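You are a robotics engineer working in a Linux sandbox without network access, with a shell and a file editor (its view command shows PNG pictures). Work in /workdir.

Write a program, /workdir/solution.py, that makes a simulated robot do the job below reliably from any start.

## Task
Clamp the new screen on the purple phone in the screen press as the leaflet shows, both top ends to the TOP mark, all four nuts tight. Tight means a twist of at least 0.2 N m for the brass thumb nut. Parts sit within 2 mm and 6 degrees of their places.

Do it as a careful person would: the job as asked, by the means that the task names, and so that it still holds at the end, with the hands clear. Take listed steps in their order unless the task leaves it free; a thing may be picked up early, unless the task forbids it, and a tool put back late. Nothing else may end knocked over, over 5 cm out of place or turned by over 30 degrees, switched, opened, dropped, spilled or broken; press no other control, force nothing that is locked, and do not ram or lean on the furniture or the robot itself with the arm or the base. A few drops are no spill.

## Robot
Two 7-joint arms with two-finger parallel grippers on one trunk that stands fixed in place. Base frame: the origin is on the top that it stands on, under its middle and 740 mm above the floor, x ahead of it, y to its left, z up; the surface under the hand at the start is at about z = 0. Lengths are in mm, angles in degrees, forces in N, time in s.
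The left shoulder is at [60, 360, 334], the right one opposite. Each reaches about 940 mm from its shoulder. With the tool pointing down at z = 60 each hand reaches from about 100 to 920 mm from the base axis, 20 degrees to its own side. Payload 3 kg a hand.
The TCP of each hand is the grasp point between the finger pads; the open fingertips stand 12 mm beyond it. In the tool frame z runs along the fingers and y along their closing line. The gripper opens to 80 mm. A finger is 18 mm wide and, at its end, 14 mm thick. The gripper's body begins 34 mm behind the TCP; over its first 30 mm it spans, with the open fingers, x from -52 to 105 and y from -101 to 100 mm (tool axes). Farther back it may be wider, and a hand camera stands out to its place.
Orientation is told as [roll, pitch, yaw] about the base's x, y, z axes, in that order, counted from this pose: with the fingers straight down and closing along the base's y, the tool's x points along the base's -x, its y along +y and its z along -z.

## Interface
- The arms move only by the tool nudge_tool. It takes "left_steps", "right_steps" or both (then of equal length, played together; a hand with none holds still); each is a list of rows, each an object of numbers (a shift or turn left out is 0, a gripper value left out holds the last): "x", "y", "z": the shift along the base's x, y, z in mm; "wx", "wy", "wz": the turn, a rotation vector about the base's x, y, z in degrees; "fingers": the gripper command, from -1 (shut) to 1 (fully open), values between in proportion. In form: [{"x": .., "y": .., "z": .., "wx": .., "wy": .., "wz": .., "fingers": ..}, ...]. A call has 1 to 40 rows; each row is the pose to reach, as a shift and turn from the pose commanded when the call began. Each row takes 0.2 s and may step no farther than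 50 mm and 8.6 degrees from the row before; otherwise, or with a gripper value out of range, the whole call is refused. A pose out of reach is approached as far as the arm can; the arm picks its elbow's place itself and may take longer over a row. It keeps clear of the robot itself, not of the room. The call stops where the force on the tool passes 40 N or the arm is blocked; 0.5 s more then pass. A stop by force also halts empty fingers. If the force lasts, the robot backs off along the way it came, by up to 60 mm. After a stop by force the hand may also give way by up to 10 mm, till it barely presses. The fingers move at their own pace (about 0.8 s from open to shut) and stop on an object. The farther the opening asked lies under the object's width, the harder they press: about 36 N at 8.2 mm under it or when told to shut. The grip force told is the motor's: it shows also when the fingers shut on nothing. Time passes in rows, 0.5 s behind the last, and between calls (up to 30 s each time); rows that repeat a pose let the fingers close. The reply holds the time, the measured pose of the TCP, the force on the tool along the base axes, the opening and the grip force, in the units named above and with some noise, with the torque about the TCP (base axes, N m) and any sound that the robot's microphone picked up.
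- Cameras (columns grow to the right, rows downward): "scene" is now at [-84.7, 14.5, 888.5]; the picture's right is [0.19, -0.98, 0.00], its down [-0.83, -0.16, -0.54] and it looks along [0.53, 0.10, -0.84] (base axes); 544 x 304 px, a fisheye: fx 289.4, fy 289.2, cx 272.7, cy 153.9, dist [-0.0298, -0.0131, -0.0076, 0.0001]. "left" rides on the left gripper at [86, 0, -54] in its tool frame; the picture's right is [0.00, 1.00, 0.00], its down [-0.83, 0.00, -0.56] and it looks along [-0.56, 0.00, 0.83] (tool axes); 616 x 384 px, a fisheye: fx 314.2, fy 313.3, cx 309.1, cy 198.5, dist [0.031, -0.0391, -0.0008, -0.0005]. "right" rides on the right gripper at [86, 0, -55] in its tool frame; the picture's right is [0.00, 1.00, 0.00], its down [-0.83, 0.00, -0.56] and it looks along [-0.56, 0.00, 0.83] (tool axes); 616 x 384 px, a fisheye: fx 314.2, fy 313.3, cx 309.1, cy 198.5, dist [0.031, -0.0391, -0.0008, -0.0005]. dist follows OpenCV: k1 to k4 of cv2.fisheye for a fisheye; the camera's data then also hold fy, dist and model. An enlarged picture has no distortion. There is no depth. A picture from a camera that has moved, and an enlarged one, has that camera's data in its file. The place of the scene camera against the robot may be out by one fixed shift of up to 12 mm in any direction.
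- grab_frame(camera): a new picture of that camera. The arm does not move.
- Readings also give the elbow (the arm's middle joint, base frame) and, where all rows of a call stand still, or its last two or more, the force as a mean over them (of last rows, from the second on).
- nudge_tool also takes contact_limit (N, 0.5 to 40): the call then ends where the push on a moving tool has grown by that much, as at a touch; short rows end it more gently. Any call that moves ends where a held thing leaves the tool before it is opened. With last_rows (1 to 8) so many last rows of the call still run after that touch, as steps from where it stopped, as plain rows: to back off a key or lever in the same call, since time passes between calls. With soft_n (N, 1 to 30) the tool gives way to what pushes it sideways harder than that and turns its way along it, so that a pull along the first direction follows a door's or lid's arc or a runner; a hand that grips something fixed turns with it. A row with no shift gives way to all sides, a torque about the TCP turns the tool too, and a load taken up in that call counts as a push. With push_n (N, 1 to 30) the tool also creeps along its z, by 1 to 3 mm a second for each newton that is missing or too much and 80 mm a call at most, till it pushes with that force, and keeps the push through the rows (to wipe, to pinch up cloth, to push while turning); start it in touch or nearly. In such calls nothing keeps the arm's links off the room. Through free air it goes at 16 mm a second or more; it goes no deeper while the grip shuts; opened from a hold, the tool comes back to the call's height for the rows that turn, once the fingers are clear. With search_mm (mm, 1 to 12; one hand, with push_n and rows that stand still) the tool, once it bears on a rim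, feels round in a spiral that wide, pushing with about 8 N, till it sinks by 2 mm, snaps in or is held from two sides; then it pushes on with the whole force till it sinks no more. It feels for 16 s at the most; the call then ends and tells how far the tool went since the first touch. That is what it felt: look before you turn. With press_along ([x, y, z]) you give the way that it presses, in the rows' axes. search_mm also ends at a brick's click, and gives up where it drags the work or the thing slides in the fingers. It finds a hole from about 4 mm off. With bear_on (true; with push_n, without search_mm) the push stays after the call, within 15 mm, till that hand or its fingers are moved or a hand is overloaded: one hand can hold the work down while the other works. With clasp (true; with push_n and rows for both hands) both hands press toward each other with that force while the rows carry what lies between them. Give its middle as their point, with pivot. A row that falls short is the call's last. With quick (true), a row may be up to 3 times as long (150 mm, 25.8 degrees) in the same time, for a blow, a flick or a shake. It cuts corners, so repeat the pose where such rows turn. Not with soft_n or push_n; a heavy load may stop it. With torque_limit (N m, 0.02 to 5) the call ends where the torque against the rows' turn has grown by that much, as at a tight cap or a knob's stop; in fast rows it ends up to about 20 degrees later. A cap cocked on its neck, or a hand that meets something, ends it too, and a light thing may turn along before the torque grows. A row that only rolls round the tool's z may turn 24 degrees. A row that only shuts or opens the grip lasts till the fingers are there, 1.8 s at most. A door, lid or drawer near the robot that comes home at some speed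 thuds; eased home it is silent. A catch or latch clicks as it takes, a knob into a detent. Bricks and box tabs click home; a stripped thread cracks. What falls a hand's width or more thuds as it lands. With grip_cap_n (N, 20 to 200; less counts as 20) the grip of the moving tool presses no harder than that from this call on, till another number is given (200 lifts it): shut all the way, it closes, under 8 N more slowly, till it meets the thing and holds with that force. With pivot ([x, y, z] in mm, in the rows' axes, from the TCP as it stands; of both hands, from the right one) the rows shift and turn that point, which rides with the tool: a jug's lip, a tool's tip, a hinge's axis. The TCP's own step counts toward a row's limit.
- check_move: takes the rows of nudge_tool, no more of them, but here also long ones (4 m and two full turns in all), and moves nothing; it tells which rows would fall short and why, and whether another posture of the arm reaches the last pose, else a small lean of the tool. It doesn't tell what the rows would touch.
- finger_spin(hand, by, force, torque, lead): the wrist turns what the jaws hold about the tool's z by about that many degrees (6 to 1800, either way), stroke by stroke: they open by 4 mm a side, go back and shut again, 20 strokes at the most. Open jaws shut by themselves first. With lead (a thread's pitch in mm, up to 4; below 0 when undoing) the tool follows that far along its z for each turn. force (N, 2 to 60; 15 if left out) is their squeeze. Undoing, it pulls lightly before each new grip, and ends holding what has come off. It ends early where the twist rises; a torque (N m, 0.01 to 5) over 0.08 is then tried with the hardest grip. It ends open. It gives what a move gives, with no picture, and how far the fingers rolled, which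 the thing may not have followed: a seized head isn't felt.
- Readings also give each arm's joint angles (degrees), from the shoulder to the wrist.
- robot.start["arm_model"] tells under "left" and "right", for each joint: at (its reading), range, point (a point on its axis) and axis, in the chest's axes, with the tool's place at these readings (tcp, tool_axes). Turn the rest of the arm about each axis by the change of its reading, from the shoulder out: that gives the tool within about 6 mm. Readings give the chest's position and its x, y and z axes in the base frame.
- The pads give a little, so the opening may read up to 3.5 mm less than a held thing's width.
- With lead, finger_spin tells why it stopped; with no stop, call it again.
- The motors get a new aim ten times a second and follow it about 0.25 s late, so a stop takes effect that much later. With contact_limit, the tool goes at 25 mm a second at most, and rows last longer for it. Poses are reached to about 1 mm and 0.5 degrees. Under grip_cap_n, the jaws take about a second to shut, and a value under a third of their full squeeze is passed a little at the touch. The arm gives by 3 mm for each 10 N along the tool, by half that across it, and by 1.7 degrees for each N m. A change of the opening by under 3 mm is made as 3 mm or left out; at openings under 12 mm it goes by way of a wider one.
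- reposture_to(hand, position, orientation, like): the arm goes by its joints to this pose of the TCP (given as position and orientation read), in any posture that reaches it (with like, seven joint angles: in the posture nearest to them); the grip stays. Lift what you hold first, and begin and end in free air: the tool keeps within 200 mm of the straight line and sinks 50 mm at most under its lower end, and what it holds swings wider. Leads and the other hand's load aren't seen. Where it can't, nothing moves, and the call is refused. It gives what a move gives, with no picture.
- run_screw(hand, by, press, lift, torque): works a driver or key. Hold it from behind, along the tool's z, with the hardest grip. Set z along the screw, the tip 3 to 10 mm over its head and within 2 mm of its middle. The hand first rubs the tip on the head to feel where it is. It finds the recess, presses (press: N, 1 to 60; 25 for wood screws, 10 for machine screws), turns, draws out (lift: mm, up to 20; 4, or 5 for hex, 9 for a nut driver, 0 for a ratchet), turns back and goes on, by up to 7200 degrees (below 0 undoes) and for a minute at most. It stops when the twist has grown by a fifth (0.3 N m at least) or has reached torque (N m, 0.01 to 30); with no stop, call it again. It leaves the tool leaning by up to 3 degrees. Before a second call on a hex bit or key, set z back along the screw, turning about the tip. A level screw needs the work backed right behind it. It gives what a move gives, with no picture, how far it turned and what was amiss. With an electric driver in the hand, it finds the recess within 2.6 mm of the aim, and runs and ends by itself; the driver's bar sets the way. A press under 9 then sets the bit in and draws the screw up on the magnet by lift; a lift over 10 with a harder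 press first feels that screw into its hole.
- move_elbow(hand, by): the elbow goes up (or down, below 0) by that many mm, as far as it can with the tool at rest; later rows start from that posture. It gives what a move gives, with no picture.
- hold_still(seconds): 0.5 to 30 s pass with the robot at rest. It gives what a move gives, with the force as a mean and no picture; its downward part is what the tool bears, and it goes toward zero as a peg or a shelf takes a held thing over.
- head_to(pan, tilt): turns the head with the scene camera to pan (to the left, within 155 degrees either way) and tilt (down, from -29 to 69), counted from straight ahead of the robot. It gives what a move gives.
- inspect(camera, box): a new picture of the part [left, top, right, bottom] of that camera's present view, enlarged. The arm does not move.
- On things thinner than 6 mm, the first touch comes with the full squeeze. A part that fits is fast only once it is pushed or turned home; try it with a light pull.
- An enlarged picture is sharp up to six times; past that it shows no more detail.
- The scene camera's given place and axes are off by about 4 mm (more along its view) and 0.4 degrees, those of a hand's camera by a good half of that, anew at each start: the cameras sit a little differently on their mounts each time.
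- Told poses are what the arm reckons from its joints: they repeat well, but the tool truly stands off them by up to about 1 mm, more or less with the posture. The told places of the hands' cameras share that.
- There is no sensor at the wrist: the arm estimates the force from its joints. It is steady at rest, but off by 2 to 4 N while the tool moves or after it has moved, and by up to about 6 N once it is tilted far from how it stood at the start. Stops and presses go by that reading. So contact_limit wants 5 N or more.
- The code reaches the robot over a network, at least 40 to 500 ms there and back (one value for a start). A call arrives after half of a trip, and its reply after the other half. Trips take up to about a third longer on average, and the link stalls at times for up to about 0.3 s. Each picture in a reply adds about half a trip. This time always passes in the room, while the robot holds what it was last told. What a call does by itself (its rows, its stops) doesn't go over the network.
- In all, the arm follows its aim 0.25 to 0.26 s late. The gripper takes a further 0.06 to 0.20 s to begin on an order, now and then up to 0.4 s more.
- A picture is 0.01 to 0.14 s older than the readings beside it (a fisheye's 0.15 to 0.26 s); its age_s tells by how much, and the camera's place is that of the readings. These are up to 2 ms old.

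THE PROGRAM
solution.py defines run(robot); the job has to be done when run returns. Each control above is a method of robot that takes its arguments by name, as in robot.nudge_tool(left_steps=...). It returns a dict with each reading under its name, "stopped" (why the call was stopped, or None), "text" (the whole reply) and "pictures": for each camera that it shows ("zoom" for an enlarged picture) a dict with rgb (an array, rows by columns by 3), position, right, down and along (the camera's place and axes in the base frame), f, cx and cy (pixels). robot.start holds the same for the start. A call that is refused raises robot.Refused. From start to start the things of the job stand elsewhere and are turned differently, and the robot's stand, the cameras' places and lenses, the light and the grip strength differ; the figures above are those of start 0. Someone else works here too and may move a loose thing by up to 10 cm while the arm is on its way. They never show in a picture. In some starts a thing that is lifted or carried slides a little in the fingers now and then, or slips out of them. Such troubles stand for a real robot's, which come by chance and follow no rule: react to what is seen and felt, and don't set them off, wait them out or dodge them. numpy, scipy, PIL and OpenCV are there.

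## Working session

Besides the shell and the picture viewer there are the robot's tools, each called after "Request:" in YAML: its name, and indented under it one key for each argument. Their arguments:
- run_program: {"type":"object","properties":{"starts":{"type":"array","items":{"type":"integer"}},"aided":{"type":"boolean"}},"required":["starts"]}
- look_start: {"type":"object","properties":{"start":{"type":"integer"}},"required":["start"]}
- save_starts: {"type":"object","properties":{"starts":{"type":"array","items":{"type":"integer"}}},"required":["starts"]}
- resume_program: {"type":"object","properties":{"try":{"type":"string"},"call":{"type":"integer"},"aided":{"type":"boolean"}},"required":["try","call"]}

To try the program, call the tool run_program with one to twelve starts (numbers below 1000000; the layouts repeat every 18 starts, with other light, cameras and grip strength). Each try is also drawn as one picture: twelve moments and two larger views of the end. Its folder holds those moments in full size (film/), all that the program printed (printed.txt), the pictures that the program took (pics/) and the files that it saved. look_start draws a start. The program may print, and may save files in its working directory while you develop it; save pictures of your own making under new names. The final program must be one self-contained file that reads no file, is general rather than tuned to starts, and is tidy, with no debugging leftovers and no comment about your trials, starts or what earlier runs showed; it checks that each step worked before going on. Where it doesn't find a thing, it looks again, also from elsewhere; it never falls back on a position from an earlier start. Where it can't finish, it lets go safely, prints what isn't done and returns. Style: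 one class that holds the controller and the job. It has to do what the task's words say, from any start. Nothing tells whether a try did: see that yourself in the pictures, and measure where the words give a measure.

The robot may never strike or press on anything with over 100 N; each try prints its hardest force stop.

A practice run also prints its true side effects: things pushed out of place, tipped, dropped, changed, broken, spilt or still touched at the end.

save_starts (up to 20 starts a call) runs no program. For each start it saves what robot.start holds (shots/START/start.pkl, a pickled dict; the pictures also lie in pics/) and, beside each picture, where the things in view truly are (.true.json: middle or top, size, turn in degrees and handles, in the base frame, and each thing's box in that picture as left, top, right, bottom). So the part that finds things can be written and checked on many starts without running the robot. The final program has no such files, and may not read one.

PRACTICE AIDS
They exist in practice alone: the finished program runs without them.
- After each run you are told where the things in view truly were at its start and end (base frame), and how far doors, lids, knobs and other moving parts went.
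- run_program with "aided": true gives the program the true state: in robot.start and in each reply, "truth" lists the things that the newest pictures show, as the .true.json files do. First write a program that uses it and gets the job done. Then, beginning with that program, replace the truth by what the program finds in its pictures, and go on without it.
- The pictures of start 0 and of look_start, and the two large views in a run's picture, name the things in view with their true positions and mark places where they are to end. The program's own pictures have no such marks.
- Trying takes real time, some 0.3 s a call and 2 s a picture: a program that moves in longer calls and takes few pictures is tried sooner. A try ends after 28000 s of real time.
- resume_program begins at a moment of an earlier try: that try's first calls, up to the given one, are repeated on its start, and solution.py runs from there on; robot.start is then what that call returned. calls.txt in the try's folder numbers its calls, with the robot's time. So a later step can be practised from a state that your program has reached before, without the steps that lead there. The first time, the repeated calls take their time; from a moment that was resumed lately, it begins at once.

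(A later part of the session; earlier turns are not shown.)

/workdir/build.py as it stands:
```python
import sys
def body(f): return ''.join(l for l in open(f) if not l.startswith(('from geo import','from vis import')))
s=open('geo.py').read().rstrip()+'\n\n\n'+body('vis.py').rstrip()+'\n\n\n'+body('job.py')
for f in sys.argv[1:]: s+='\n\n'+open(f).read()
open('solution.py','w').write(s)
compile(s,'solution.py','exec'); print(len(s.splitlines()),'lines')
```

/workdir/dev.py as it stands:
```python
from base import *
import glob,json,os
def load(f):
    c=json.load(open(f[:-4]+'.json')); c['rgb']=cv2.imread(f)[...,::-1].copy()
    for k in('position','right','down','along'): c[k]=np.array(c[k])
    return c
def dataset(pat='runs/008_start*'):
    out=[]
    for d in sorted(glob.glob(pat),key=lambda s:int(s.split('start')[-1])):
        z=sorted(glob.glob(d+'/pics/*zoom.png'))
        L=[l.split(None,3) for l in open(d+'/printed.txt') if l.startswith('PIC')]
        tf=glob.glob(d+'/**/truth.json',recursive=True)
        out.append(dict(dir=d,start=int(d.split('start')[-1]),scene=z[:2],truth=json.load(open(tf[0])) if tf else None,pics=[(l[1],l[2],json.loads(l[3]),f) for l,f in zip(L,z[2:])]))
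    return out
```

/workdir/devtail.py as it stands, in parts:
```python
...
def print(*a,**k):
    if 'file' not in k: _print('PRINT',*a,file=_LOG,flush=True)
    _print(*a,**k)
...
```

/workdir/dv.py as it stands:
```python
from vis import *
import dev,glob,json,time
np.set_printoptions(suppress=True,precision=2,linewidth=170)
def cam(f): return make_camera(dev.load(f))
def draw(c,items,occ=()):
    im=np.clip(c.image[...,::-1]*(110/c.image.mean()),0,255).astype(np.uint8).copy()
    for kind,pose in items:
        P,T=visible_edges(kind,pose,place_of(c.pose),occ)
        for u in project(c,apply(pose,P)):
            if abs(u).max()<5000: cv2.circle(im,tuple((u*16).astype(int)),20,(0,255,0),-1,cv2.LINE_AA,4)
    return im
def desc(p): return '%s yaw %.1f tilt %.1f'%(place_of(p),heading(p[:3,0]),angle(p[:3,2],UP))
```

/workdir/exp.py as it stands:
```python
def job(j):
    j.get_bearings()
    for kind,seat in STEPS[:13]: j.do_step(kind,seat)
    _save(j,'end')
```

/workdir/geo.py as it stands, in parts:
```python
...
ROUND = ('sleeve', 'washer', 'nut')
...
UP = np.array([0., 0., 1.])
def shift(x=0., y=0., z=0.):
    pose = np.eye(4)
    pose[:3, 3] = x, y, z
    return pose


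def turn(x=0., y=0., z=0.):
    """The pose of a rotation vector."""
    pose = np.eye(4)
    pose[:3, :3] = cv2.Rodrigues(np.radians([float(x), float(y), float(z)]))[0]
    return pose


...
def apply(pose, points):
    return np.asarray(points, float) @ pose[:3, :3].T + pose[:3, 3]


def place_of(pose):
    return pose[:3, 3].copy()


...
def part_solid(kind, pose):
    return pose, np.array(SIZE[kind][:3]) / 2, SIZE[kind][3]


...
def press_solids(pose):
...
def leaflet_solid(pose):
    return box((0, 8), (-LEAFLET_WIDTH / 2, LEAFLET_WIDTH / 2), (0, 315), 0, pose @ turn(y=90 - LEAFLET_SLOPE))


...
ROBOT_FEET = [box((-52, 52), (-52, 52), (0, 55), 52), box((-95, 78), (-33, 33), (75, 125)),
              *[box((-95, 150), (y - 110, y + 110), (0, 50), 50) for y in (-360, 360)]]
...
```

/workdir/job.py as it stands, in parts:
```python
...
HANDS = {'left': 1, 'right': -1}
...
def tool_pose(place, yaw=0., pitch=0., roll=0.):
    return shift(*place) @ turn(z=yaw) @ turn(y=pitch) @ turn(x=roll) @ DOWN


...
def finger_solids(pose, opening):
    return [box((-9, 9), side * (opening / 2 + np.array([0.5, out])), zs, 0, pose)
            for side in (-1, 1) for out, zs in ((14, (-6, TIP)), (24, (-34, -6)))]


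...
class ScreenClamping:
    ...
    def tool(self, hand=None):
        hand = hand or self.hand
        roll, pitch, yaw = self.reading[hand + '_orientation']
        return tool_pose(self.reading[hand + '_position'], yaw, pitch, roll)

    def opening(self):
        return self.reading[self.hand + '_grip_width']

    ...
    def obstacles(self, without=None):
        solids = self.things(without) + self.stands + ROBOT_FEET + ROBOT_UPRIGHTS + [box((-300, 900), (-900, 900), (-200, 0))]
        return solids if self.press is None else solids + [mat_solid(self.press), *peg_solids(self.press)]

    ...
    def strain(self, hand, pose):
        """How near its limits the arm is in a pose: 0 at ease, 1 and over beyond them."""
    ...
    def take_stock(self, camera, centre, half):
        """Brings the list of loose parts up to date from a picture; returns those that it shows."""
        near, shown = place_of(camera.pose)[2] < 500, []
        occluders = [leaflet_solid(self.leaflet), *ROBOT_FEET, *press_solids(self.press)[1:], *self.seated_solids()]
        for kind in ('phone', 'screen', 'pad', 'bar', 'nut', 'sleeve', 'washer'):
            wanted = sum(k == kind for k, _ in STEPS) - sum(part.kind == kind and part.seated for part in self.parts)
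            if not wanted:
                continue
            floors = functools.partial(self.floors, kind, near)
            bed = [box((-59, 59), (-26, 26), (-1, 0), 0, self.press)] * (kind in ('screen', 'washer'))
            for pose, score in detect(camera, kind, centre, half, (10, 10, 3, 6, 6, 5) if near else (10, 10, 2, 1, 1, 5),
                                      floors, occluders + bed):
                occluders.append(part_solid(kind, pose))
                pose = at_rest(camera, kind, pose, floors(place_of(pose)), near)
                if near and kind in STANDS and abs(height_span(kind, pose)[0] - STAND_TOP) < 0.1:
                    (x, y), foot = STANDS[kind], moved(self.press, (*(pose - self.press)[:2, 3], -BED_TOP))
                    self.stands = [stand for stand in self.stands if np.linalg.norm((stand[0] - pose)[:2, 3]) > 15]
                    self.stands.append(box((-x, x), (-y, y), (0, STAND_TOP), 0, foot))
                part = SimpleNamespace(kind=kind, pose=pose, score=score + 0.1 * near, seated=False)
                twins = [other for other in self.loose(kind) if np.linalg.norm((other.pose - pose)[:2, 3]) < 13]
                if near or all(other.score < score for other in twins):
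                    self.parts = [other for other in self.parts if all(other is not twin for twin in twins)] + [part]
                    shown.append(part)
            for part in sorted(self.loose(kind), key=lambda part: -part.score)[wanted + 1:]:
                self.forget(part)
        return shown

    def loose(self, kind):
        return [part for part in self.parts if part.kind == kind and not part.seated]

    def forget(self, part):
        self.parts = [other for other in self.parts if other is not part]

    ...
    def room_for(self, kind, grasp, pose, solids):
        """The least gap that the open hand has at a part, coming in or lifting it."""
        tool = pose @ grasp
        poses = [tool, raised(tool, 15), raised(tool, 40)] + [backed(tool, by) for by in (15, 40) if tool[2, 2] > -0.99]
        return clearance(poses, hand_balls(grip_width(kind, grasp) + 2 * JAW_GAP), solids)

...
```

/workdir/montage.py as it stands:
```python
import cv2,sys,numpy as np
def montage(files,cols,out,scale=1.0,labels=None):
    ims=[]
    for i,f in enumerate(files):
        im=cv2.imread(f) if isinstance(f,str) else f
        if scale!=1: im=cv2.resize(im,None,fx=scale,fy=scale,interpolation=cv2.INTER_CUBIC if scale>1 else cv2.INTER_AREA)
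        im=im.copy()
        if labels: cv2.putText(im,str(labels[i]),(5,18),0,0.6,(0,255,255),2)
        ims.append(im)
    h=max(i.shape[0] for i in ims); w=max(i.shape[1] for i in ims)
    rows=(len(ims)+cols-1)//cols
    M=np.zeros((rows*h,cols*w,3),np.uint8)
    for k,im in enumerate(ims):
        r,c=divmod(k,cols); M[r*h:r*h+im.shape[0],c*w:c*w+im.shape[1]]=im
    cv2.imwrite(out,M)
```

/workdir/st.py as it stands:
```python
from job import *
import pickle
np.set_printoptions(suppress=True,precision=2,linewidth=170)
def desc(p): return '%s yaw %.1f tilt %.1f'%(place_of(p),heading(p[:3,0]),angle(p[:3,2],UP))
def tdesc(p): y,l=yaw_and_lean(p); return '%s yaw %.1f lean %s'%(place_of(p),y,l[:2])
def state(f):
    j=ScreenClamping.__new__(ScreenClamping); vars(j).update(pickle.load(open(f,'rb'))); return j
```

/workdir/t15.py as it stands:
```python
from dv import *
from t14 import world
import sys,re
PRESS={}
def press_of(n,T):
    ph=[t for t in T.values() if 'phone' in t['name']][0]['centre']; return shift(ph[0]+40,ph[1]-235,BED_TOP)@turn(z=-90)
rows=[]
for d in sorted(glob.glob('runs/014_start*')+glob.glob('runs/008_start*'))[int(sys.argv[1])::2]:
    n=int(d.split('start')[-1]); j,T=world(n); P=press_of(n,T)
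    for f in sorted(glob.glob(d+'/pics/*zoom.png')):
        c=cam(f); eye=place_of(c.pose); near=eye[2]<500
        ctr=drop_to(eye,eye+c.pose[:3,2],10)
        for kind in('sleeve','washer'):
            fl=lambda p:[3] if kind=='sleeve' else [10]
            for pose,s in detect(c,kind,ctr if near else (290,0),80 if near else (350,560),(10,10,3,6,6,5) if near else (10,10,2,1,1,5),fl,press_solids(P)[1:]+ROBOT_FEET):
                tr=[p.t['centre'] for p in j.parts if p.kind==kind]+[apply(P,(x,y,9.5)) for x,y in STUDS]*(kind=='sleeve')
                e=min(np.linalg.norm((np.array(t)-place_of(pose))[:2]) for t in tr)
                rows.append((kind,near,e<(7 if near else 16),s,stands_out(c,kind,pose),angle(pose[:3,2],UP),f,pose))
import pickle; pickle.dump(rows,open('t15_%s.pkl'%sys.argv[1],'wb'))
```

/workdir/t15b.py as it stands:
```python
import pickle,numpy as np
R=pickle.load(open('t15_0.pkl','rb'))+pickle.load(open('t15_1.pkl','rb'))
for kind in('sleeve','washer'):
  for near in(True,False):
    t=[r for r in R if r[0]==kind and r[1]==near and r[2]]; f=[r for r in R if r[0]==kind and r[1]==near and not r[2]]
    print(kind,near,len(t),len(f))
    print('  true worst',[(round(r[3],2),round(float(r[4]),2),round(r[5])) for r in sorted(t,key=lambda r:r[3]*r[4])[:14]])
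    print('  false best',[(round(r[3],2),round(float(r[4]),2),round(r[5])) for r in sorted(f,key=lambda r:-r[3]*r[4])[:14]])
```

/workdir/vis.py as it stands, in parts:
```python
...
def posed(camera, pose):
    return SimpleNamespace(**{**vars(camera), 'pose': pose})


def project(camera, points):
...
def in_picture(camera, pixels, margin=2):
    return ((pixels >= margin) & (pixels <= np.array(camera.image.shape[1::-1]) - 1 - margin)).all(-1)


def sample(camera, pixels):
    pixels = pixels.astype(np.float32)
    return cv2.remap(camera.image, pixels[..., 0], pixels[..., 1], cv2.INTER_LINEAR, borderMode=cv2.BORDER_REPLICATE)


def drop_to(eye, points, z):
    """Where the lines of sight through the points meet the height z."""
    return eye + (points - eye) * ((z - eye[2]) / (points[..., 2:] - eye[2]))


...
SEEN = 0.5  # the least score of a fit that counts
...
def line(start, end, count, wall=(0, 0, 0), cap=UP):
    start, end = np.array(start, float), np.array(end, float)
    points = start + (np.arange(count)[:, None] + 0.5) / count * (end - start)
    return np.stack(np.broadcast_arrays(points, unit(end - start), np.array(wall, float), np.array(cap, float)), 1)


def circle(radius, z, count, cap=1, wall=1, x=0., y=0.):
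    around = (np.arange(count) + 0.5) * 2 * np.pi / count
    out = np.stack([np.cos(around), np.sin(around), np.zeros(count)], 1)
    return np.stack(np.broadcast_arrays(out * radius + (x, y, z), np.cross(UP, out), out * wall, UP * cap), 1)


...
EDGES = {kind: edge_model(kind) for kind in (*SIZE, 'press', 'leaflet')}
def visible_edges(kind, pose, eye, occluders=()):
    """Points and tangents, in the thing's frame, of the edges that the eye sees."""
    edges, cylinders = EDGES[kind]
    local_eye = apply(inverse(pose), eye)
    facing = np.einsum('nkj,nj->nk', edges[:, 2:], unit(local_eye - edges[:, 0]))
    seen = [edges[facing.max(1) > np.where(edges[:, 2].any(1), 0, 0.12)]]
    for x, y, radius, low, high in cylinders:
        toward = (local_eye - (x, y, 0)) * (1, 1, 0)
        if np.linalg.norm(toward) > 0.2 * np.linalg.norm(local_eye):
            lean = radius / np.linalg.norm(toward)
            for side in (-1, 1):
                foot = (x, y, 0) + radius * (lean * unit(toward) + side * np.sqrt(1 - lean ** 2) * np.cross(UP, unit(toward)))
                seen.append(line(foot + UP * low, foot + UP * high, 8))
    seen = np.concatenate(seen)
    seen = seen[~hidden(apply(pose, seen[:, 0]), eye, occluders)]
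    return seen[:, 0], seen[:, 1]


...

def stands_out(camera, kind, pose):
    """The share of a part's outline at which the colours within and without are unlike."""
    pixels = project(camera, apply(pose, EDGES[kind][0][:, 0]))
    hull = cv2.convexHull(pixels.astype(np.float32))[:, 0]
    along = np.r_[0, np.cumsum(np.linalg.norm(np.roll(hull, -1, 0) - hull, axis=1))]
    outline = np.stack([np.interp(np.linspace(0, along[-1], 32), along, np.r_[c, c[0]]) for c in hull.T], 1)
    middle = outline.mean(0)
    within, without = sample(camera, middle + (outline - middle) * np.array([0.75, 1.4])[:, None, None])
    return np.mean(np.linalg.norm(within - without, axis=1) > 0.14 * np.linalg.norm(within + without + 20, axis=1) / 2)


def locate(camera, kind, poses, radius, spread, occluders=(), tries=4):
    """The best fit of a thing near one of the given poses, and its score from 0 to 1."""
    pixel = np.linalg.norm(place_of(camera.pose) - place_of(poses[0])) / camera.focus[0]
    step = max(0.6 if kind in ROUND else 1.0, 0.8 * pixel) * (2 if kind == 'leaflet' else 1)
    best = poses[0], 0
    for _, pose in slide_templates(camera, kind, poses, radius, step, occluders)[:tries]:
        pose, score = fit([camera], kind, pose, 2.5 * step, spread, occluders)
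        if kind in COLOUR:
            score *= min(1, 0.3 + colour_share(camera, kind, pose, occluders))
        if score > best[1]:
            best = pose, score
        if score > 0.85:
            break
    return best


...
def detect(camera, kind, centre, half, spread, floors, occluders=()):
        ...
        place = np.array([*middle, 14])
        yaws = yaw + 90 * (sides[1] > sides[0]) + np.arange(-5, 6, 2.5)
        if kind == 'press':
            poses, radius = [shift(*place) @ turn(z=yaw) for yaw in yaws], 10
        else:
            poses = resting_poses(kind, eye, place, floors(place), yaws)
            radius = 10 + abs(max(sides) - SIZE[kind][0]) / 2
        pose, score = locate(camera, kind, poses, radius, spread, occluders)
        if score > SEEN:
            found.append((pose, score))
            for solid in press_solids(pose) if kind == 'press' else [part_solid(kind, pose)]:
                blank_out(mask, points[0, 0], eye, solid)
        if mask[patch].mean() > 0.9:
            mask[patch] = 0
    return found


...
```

View /workdir/v/a.png

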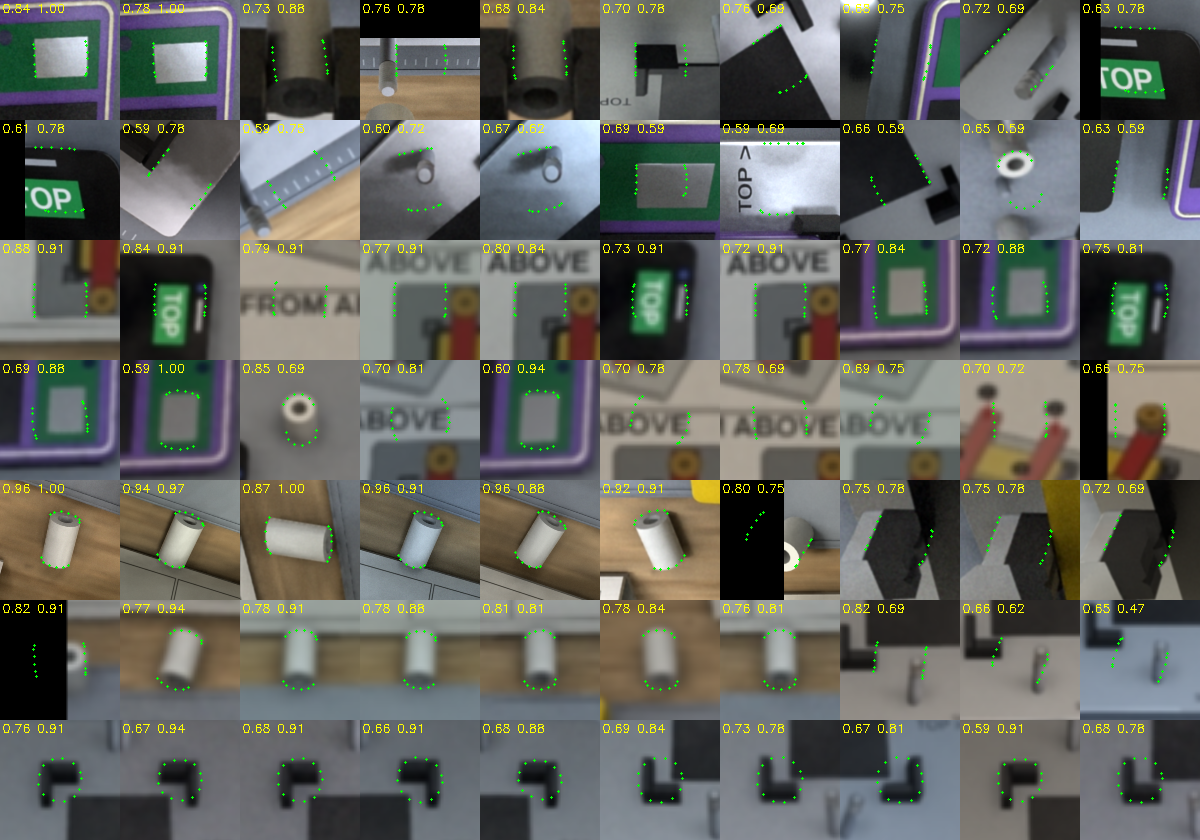

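```bash
cd /workdir && python - <<'E'
s=open('vis.py').read()
a=s.index("def stands_out"); b=s.index("def locate(")
s=s[:a]+'''def stands_out(camera, kind, pose):
    """The share of a part's outline at which it is lighter than what lies round it."""
    pixels = project(camera, apply(pose, EDGES[kind][0][:, 0]))
    hull = cv2.convexHull(pixels.astype(np.float32))[:, 0]
    along = np.r_[0, np.cumsum(np.linalg.norm(np.roll(hull, -1, 0) - hull, axis=1))]
    outline = np.stack([np.interp(np.linspace(0, along[-1], 32), along, np.r_[c, c[0]]) for c in hull.T], 1)
    middle = outline.mean(0)
    within, without = sample(camera, middle + (outline - middle) * np.array([0.7, 1.35])[:, None, None])
    return np.mean((within[:, 2] > 1.1 * without[:, 2]) | (within[:, 0] > 1.15 * without[:, 0]))


'''+s[b:]
s=s.replace('''        if score > best[1]:
            best = pose, score''','''        if kind == 'sleeve' and abs(pose[2, 2]) < 0.7:  # on its side it has few marks to be known by
            score *= min(1, 1.3 * stands_out(camera, kind, pose)) * min(1, score / 0.85) ** 2
        if score > best[1]:
            best = pose, score''')
s=s.replace("seen.append(line(foot + UP * low, foot + UP * high, 8))","seen.append(line(foot + UP * low, foot + UP * high, 16 if kind == 'sleeve' else 8))")
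s=s.replace('''        if score > SEEN:
            found.append((pose, score))''','''        if score > SEEN and in_picture(camera, project(camera, place_of(pose)), 15):
            found.append((pose, score))''')
open('vis.py','w').write(s)
s=open('job.py').read()
s=s.replace('''        for kind in ('phone', 'screen', 'pad', 'bar', 'nut', 'sleeve', 'washer'):''','''        if near:
            occluders += finger_solids(self.tool(), self.opening())
        for kind in ('phone', 'screen', 'pad', 'bar', 'nut', 'sleeve', 'washer'):''')
s=s.replace('''                occluders.append(part_solid(kind, pose))
                pose = at_rest''','''                pose = at_rest''')
s=s.replace('''                self.forget(part)
        return shown''','''                self.forget(part)
            occluders += [part_solid(kind, part.pose) for part in self.loose(kind)
                          if kind not in ROUND or any(part is other for other in shown)]
        return shown''')
open('job.py','w').write(s)
s=open('t15.py').read()
s=s.replace("press_solids(P)[1:]+ROBOT_FEET)","press_solids(P)[1:]+ROBOT_FEET+OCC)")
s=s.replace("    for f in sorted(glob.glob(d+'/pics","    OCC=[part_solid(p.kind,shift(*p.t['centre'])@turn(z=p.t['yaw'])) for p in j.parts if p.kind in('phone','screen','pad')]+[leaflet_solid(shift(t['centre'][0]-96)) for t in T.values() if t['name']=='screen press leaflet']\n    for f in sorted(glob.glob(d+'/pics")
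s=s.replace("for kind in('sleeve','washer'):","for kind in('sleeve',):").replace("glob.glob('runs/014_start*')+","")
open('t15.py','w').write(s)
E
(python t15.py 0 & python t15.py 1; wait); python t15b.py | sed 's/np.float64//g' | head -6; python t15c.py
```

```text
sleeve True 37 1
  true worst [(0.88, 0.19, 0), (0.8, 0.22, 1), (0.8, 0.22, 1), (0.87, 0.22, 0), (0.89, 0.22, 1), (0.78, 0.25, 1), (0.82, 0.25, 1), (0.82, 0.25, 1), (0.56, 0.59, 3), (0.71, 0.47, 0), (0.95, 0.44, 0), (0.96, 0.47, 0), (0.93, 0.53, 0), (0.97, 0.56, 0)]
  false best [((0.72), 0.66, 89)]
sleeve False 56 11
  true worst [(0.7, 0.0, 0), (0.59, 0.0, 0), (0.81, 0.44, 0), (0.77, 0.47, 0), (0.83, 0.44, 0), (0.81, 0.47, 0), (0.81, 0.47, 0), (0.82, 0.47, 0), (0.8, 0.5, 0), (0.8, 0.5, 0), (0.85, 0.47, 0), (0.82, 0.5, 0), (0.83, 0.5, 0), (0.81, 0.53, 0)]
  false best [(0.57, 0.59, 0), ((0.56), 0.59, 90), (0.54, 0.59, 0), (0.56, 0.56, 0), (0.55, 0.56, 0), (0.54, 0.53, 0), (0.52, 0.41, 0), (0.68, 0.25, 0), (0.64, 0.25, 0), (0.7, 0.19, 0), (0.51, 0.19, 0)]
sleeve True False 1
sleeve False False 11
sleeve True True 6
sleeve False True 5
washer False False 0
```

View /workdir/v/a.png

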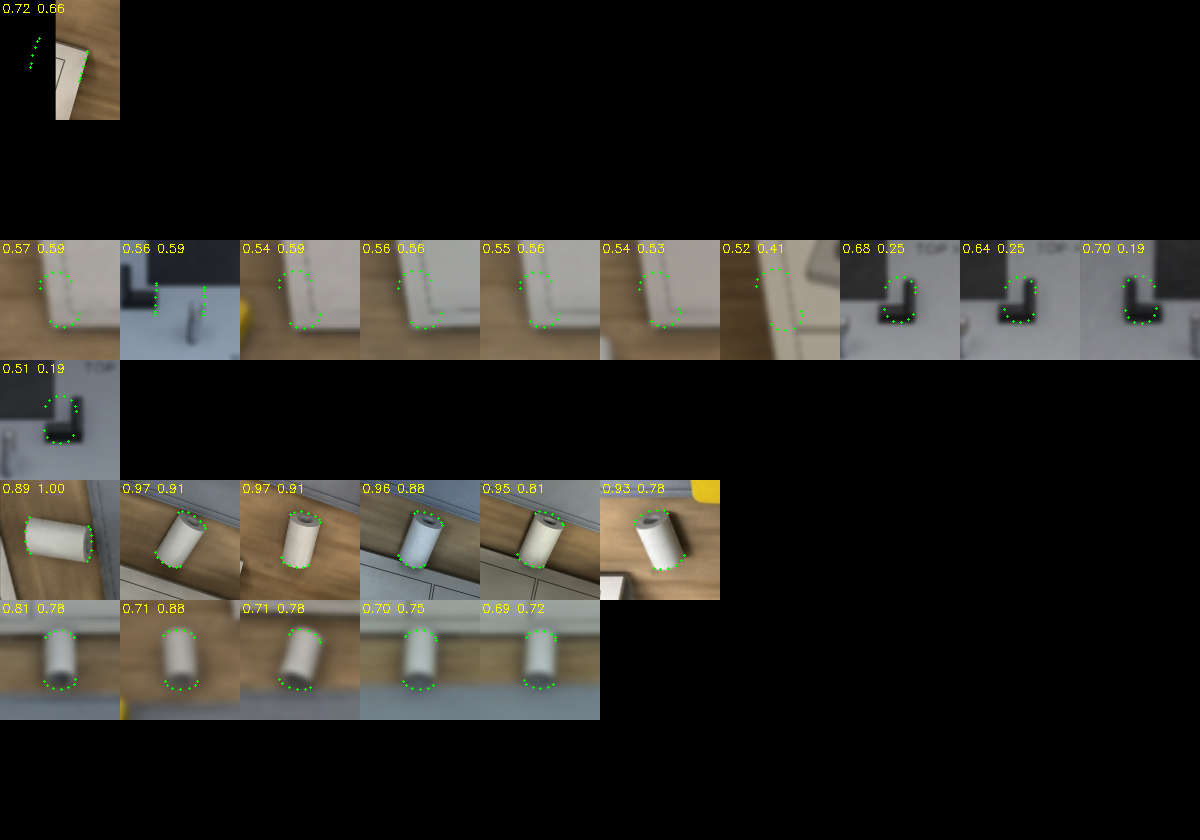

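```bash
cd /workdir && python - <<'E'
from st import *
from dv import cam,draw,glob
from montage import montage
j=state('runs/014_start16/state_21.pkl'); j.held=None
p=j.loose('phone')[0]
for yaw in(0,180):
  g=tool_pose((0,0,9.8),yaw); print(yaw,[j.strain(h,p.pose@g) for h in HANDS],j.room_for('phone',g,p.pose,j.obstacles(p)),[j.strain(h,j.press@g) for h in HANDS],j.room_for('phone',g,j.press@shift(z=5.5),j.obstacles(p)))
  for s in j.obstacles(p):
    c=j.room_for('phone',g,p.pose,[s])
    if c<3: print('   ',c,desc(s[0]),s[1])
c=cam('runs/014_start10/pics/105_zoom.png')
j=state(glob.glob('runs/014_start10/state_75.pkl')[0]); c=posed(c,c.pose@j.mount_error['right']); 
eye=place_of(c.pose); p0=shift(*drop_to(eye,eye+c.pose[:3,2],eye[2]-66))
p,s=locate(c,'sleeve',[p0@shift(z=z) for z in(-3,0,3)],10,(4,2,3,1,1,1)); print(desc(p),s,eye)
im=draw(c,[('sleeve',p)]); u=project(c,place_of(p)).astype(int)
montage([im[u[1]-170:u[1]+150,u[0]-120:u[0]+120]],1,'v/a.png',3)
E
```

```text
0 [np.float64(2.0526285215569464), 1.0026127362734996] -0.5 [0, 1.224752653645799] 3.0
    -0.5 [307.78 239.2   11.  ] yaw -3.3 tilt 0.0 [66. 32.  1.]
    2.27230557485899 [358.   270.44  11.  ] yaw -92.5 tilt 0.0 [66. 32.  1.]
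180 [np.float64(2.0526285215569464), 0] -0.5000000000000018 [1.3296803578375376, 0] 3.0
    -0.5000000000000018 [307.78 239.2   11.  ] yaw -3.3 tilt 0.0 [66. 32.  1.]
    2.27230557485899 [358.   270.44  11.  ] yaw -92.5 tilt 0.0 [66. 32.  1.]
[326.71 -47.18  85.62] yaw 0.0 tilt 0.2 0.3857637265040774 [279.96 -54.23 148.91]Traceback (most recent call last):
  File "<stdin>", line 16, in <module>
  File "/workdir/montage.py", line 6, in montage
    if scale!=1: im=cv2.resize(im,None,fx=scale,fy=scale,interpolation=cv2.INTER_CUBIC if scale>1 else cv2.INTER_AREA)
                    ~~~~~~~~~~^^^^^^^^^^^^^^^^^^^^^^^^^^^^^^^^^^^^^^^^^^^^^^^^^^^^^^^^^^^^^^^^^^^^^^^^^^^^^^^^^^^^^^^^
cv2.error: OpenCV(4.12.0) /io/opencv/modules/imgproc/src/resize.cpp:4208: error: (-215:Assertion failed) !ssize.empty() in function 'resize'
```

View /workdir/v/a.png

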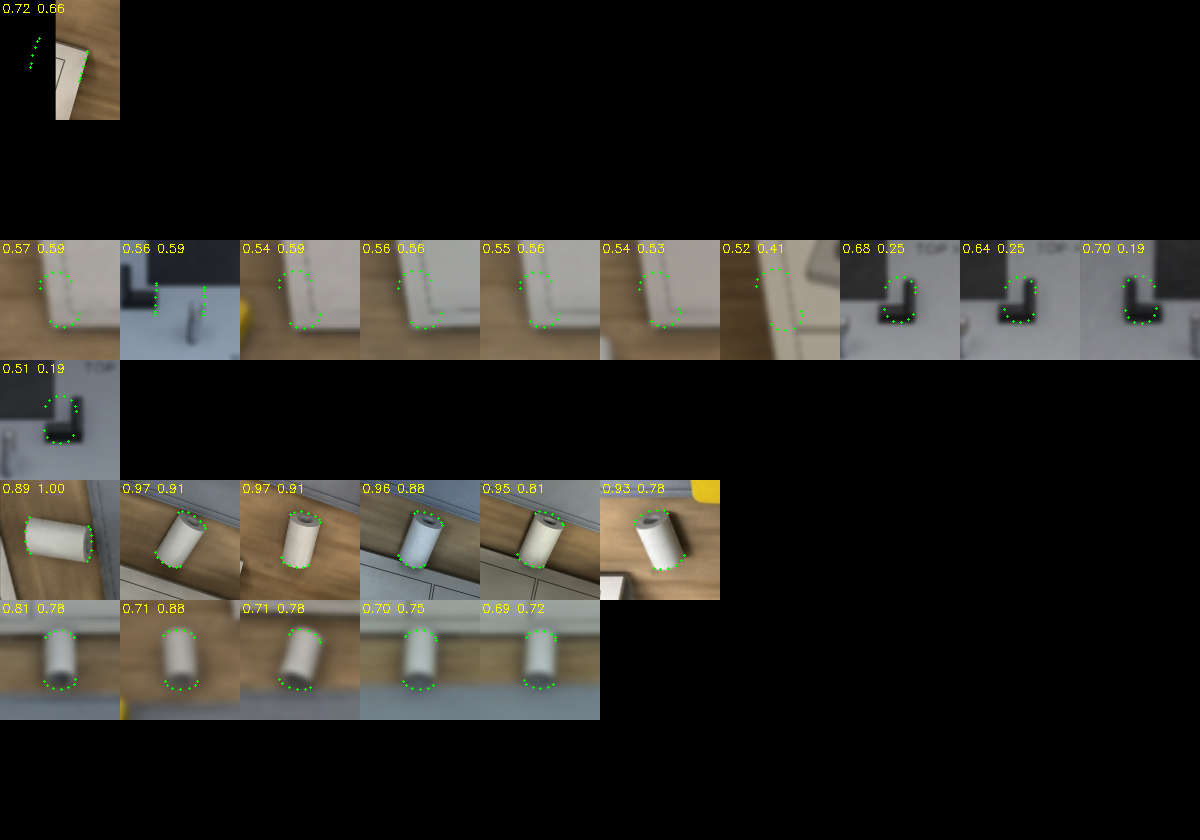

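```bash
cd /workdir && python - <<'E'
from st import *
from dv import cam,draw,glob
from montage import montage
c=cam('runs/014_start10/pics/105_zoom.png'); print(c.centre,c.focus,c.image.shape)
j=state(glob.glob('runs/014_start10/state_75.pkl')[0]); c=posed(c,c.pose@j.mount_error['right']); 
eye=place_of(c.pose); ray=c.pose[:3,:3]@np.r_[(np.array([318,265])-c.centre)/c.focus,1]; p0=shift(*drop_to(eye,eye+ray,eye[2]-66))
p,s=locate(c,'sleeve',[p0@shift(z=z) for z in(-3,0,3)],10,(4,2,3,1,1,1)); print(desc(p),s,eye)
im=draw(c,[('sleeve',p)]); u=project(c,place_of(p)).astype(int)
im=np.clip((c.image[...,::-1]/255)**.55*300,0,255).astype(np.uint8)[u[1]-150:u[1]+150,u[0]-110:u[0]+110]
im=cv2.resize(im,None,fx=3,fy=3,interpolation=cv2.INTER_CUBIC)
for q in project(c,apply(p,visible_edges('sleeve',p,eye)[0])): cv2.circle(im,tuple(((q-u+(110,150)+.5)*3).astype(int)),2,(0,255,0),-1)
cv2.imwrite('v/a.png',im)
E
```

```text
[308.2 -25.6] [931.6 931.6] (616, 616, 3)
[364.98 -53.06  82.51] yaw 0.0 tilt 0.3 0.8640617853173134 [279.96 -54.23 148.91]
```

View /workdir/v/a.png

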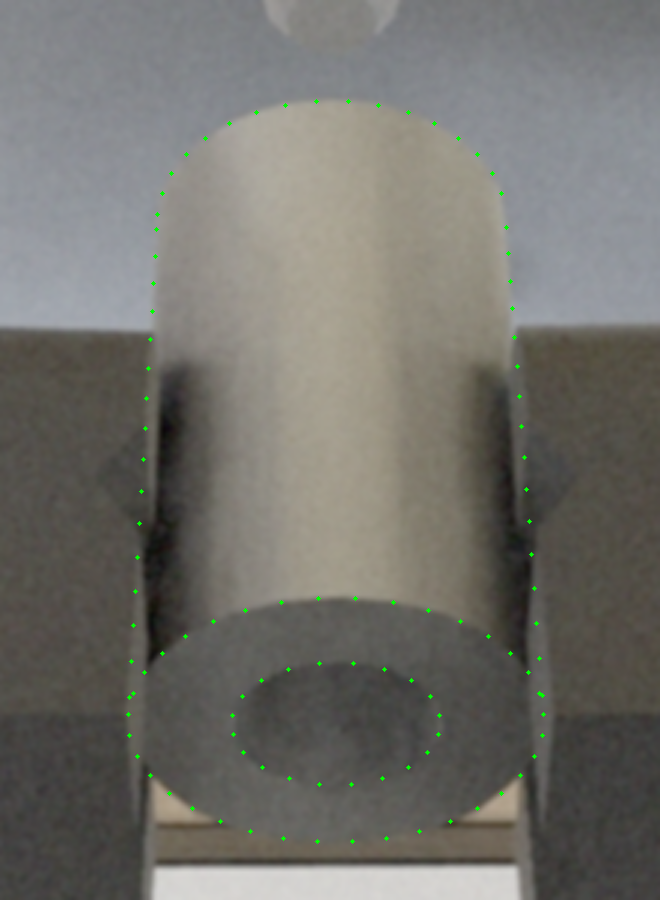

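```bash
cd /workdir && wc -l geo.py vis.py job.py devtail.py exp.py build.py && cat geo.py
```

```text
  156 geo.py
  413 vis.py
  675 job.py
   81 devtail.py
    4 exp.py
    6 build.py
 1335 total
"""Clamps a new screen on the phone in the screen press, in the order of the leaflet.

Lengths are in mm and angles in degrees. A pose is a 4x4 matrix. A solid is a prism with rounded
corners: (pose, half sizes, corner radius). A part's own frame lies at its middle, x along its length
(toward its top end) and z up. The press's frame lies on the middle of its bed, x toward the TOP mark.
"""
import functools
import itertools
from types import SimpleNamespace

import cv2
import numpy as np
from scipy.optimize import least_squares
from scipy.spatial.transform import Rotation

# ---------------------------------------------------------------------------------------- dimensions

# Length, width, height and corner radius.
SIZE = {'phone': (132, 64, 8, 9), 'screen': (132, 64, 2, 9), 'pad': (116, 50, 10, 4), 'bar': (128, 22, 10, 0),
        'sleeve': (14, 14, 22, 7), 'washer': (20, 20, 3, 10), 'nut': (26, 26, 15, 13)}
BORE = {'sleeve': 3.5, 'washer': 3.3, 'nut': 3.3, 'bar': 3.5}
# The middle and the half sizes of the phone's battery, board and chip, and of the screen's label.
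MARKINGS = {'phone': [((-11.7, 0), 35, 25), ((43, 0), 14, 25), ((43, -9), 8, 11)], 'screen': [((48, 0), 7, 15)]}
ROUND = ('sleeve', 'washer', 'nut')
NUT_HEAD = 10
MAT_TOP, BED_TOP, PLATE_TOP, GUIDE_TOP, STUD_TOP = 3, 16.5, -1.5, 12, 43
STUDS = ((38, 52), (-38, -52), (38, -52), (-38, 52))
PEGS, PEG_TOP = [(x, 122) for x in (-90, -30, 30, 90)] + [(x, 107) for x in (145, 197, 249, 301)], 12
LEAFLET_WIDTH, LEAFLET_SLOPE = 420, 57

# ------------------------------------------------------------------------------------------ geometry

UP = np.array([0., 0., 1.])


def shift(x=0., y=0., z=0.):
    pose = np.eye(4)
    pose[:3, 3] = x, y, z
    return pose


def turn(x=0., y=0., z=0.):
    """The pose of a rotation vector."""
    pose = np.eye(4)
    pose[:3, :3] = cv2.Rodrigues(np.radians([float(x), float(y), float(z)]))[0]
    return pose


def inverse(pose):
    result = np.eye(4)
    result[:3, :3] = pose[:3, :3].T
    result[:3, 3] = -pose[:3, 3] @ pose[:3, :3]
    return result


def apply(pose, points):
    return np.asarray(points, float) @ pose[:3, :3].T + pose[:3, 3]


def place_of(pose):
    return pose[:3, 3].copy()


def moved(pose, by=(0, 0, 0), rotation=(0, 0, 0)):
    """The pose shifted, and turned about its own origin, along the axes of the outer frame."""
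    result = turn(*rotation) @ pose
    result[:3, 3] = pose[:3, 3] + by
    return result


def rotation_between(start, end):
    return Rotation.from_matrix(end[:3, :3] @ start[:3, :3].T).as_rotvec(degrees=True)


def unit(vectors):
    vectors = np.asarray(vectors, float)
    return vectors / np.maximum(np.linalg.norm(vectors, axis=-1, keepdims=True), 1e-9)


def angle(a, b):
    return float(np.degrees(np.arccos(np.clip(unit(a) @ unit(b), -1, 1))))


def heading(vector):
    return float(np.degrees(np.arctan2(vector[1], vector[0])))


def wrap(degrees):
    return (degrees + 180) % 360 - 180


def box(xs, ys, zs, radius=0, pose=np.eye(4)):
    """The solid that spans three ranges in the frame of pose."""
    ranges = np.array([xs, ys, zs], float)
    return pose @ shift(*ranges.mean(1)), np.abs(ranges[:, 1] - ranges[:, 0]) / 2, radius


def part_solid(kind, pose):
    return pose, np.array(SIZE[kind][:3]) / 2, SIZE[kind][3]


def distance(solid, points):
    """Signed distance of points from a solid."""
    pose, half, radius = solid
    over = np.abs((points - pose[:3, 3]) @ pose[:3, :3]) - half
    x, y, z = over[..., 0] + radius, over[..., 1] + radius, over[..., 2]
    side = np.hypot(np.maximum(x, 0), np.maximum(y, 0)) + np.minimum(np.maximum(x, y), 0) - radius
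    return np.hypot(np.maximum(side, 0), np.maximum(z, 0)) + np.minimum(np.maximum(side, z), 0)


def hidden(points, eye, solids):
    """Which points a solid hides from the eye."""
    sight = points[:, None] + unit(eye - points)[:, None] * np.r_[2:30:1.5, 30:130:3][:, None]
    result = np.zeros(len(points), bool)
    for solid in solids:
        result |= (distance(solid, sight) < 0).any(1)
    return result


def height_span(kind, pose):
    """The lowest and the highest z of a part."""
    half, along = np.array(SIZE[kind][:3]) / 2, np.abs(pose[2, :3])
    reach = half[0] * np.hypot(*along[:2]) + half[2] * along[2] if kind in ROUND else half @ along
    return pose[2, 3] - reach, pose[2, 3] + reach


def press_solids(pose):
    solids = [box((-95, 95), (-67.5, 67.5), (-BED_TOP, 0), 5, pose)]
    for x, y in STUDS:
        i, j = np.sign(x), np.sign(y)
        solids += [box((x - 3, x + 3), (y - 3, y + 3), (0, STUD_TOP), 3, pose),
                   box((66.3 * i, 71.3 * i), (20.5 * j, 37.3 * j), (0, GUIDE_TOP), 0, pose),
                   box((54.5 * i, 71.3 * i), (32.3 * j, 37.3 * j), (0, GUIDE_TOP), 0, pose)]
    return solids


def mat_solid(press):
    return box((-335, 335), (-100, 178), (-BED_TOP, MAT_TOP - BED_TOP), 5, press)


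def peg_solids(press):
    return [box((x - 3, x + 3), (y - 3, y + 3), (-BED_TOP, PEG_TOP - BED_TOP), 3, press) for x, y in PEGS]


def leaflet_solid(pose):
    return box((0, 8), (-LEAFLET_WIDTH / 2, LEAFLET_WIDTH / 2), (0, 315), 0, pose @ turn(y=90 - LEAFLET_SLOPE))


def levelled(pose):
    return shift(*pose[:3, 3]) @ turn(z=heading(pose[:3, 0]))


# The foot and the bracket of the post that carries the head, and the feet of the arms; then what stands on them.
ROBOT_FEET = [box((-52, 52), (-52, 52), (0, 55), 52), box((-95, 78), (-33, 33), (75, 125)),
              *[box((-95, 150), (y - 110, y + 110), (0, 50), 50) for y in (-360, 360)]]
ROBOT_UPRIGHTS = [box((-95, 35), (-38, 38), (0, 700)), *[box((-20, 140), (y - 80, y + 80), (0, 420), 80) for y in (-360, 360)]]
```

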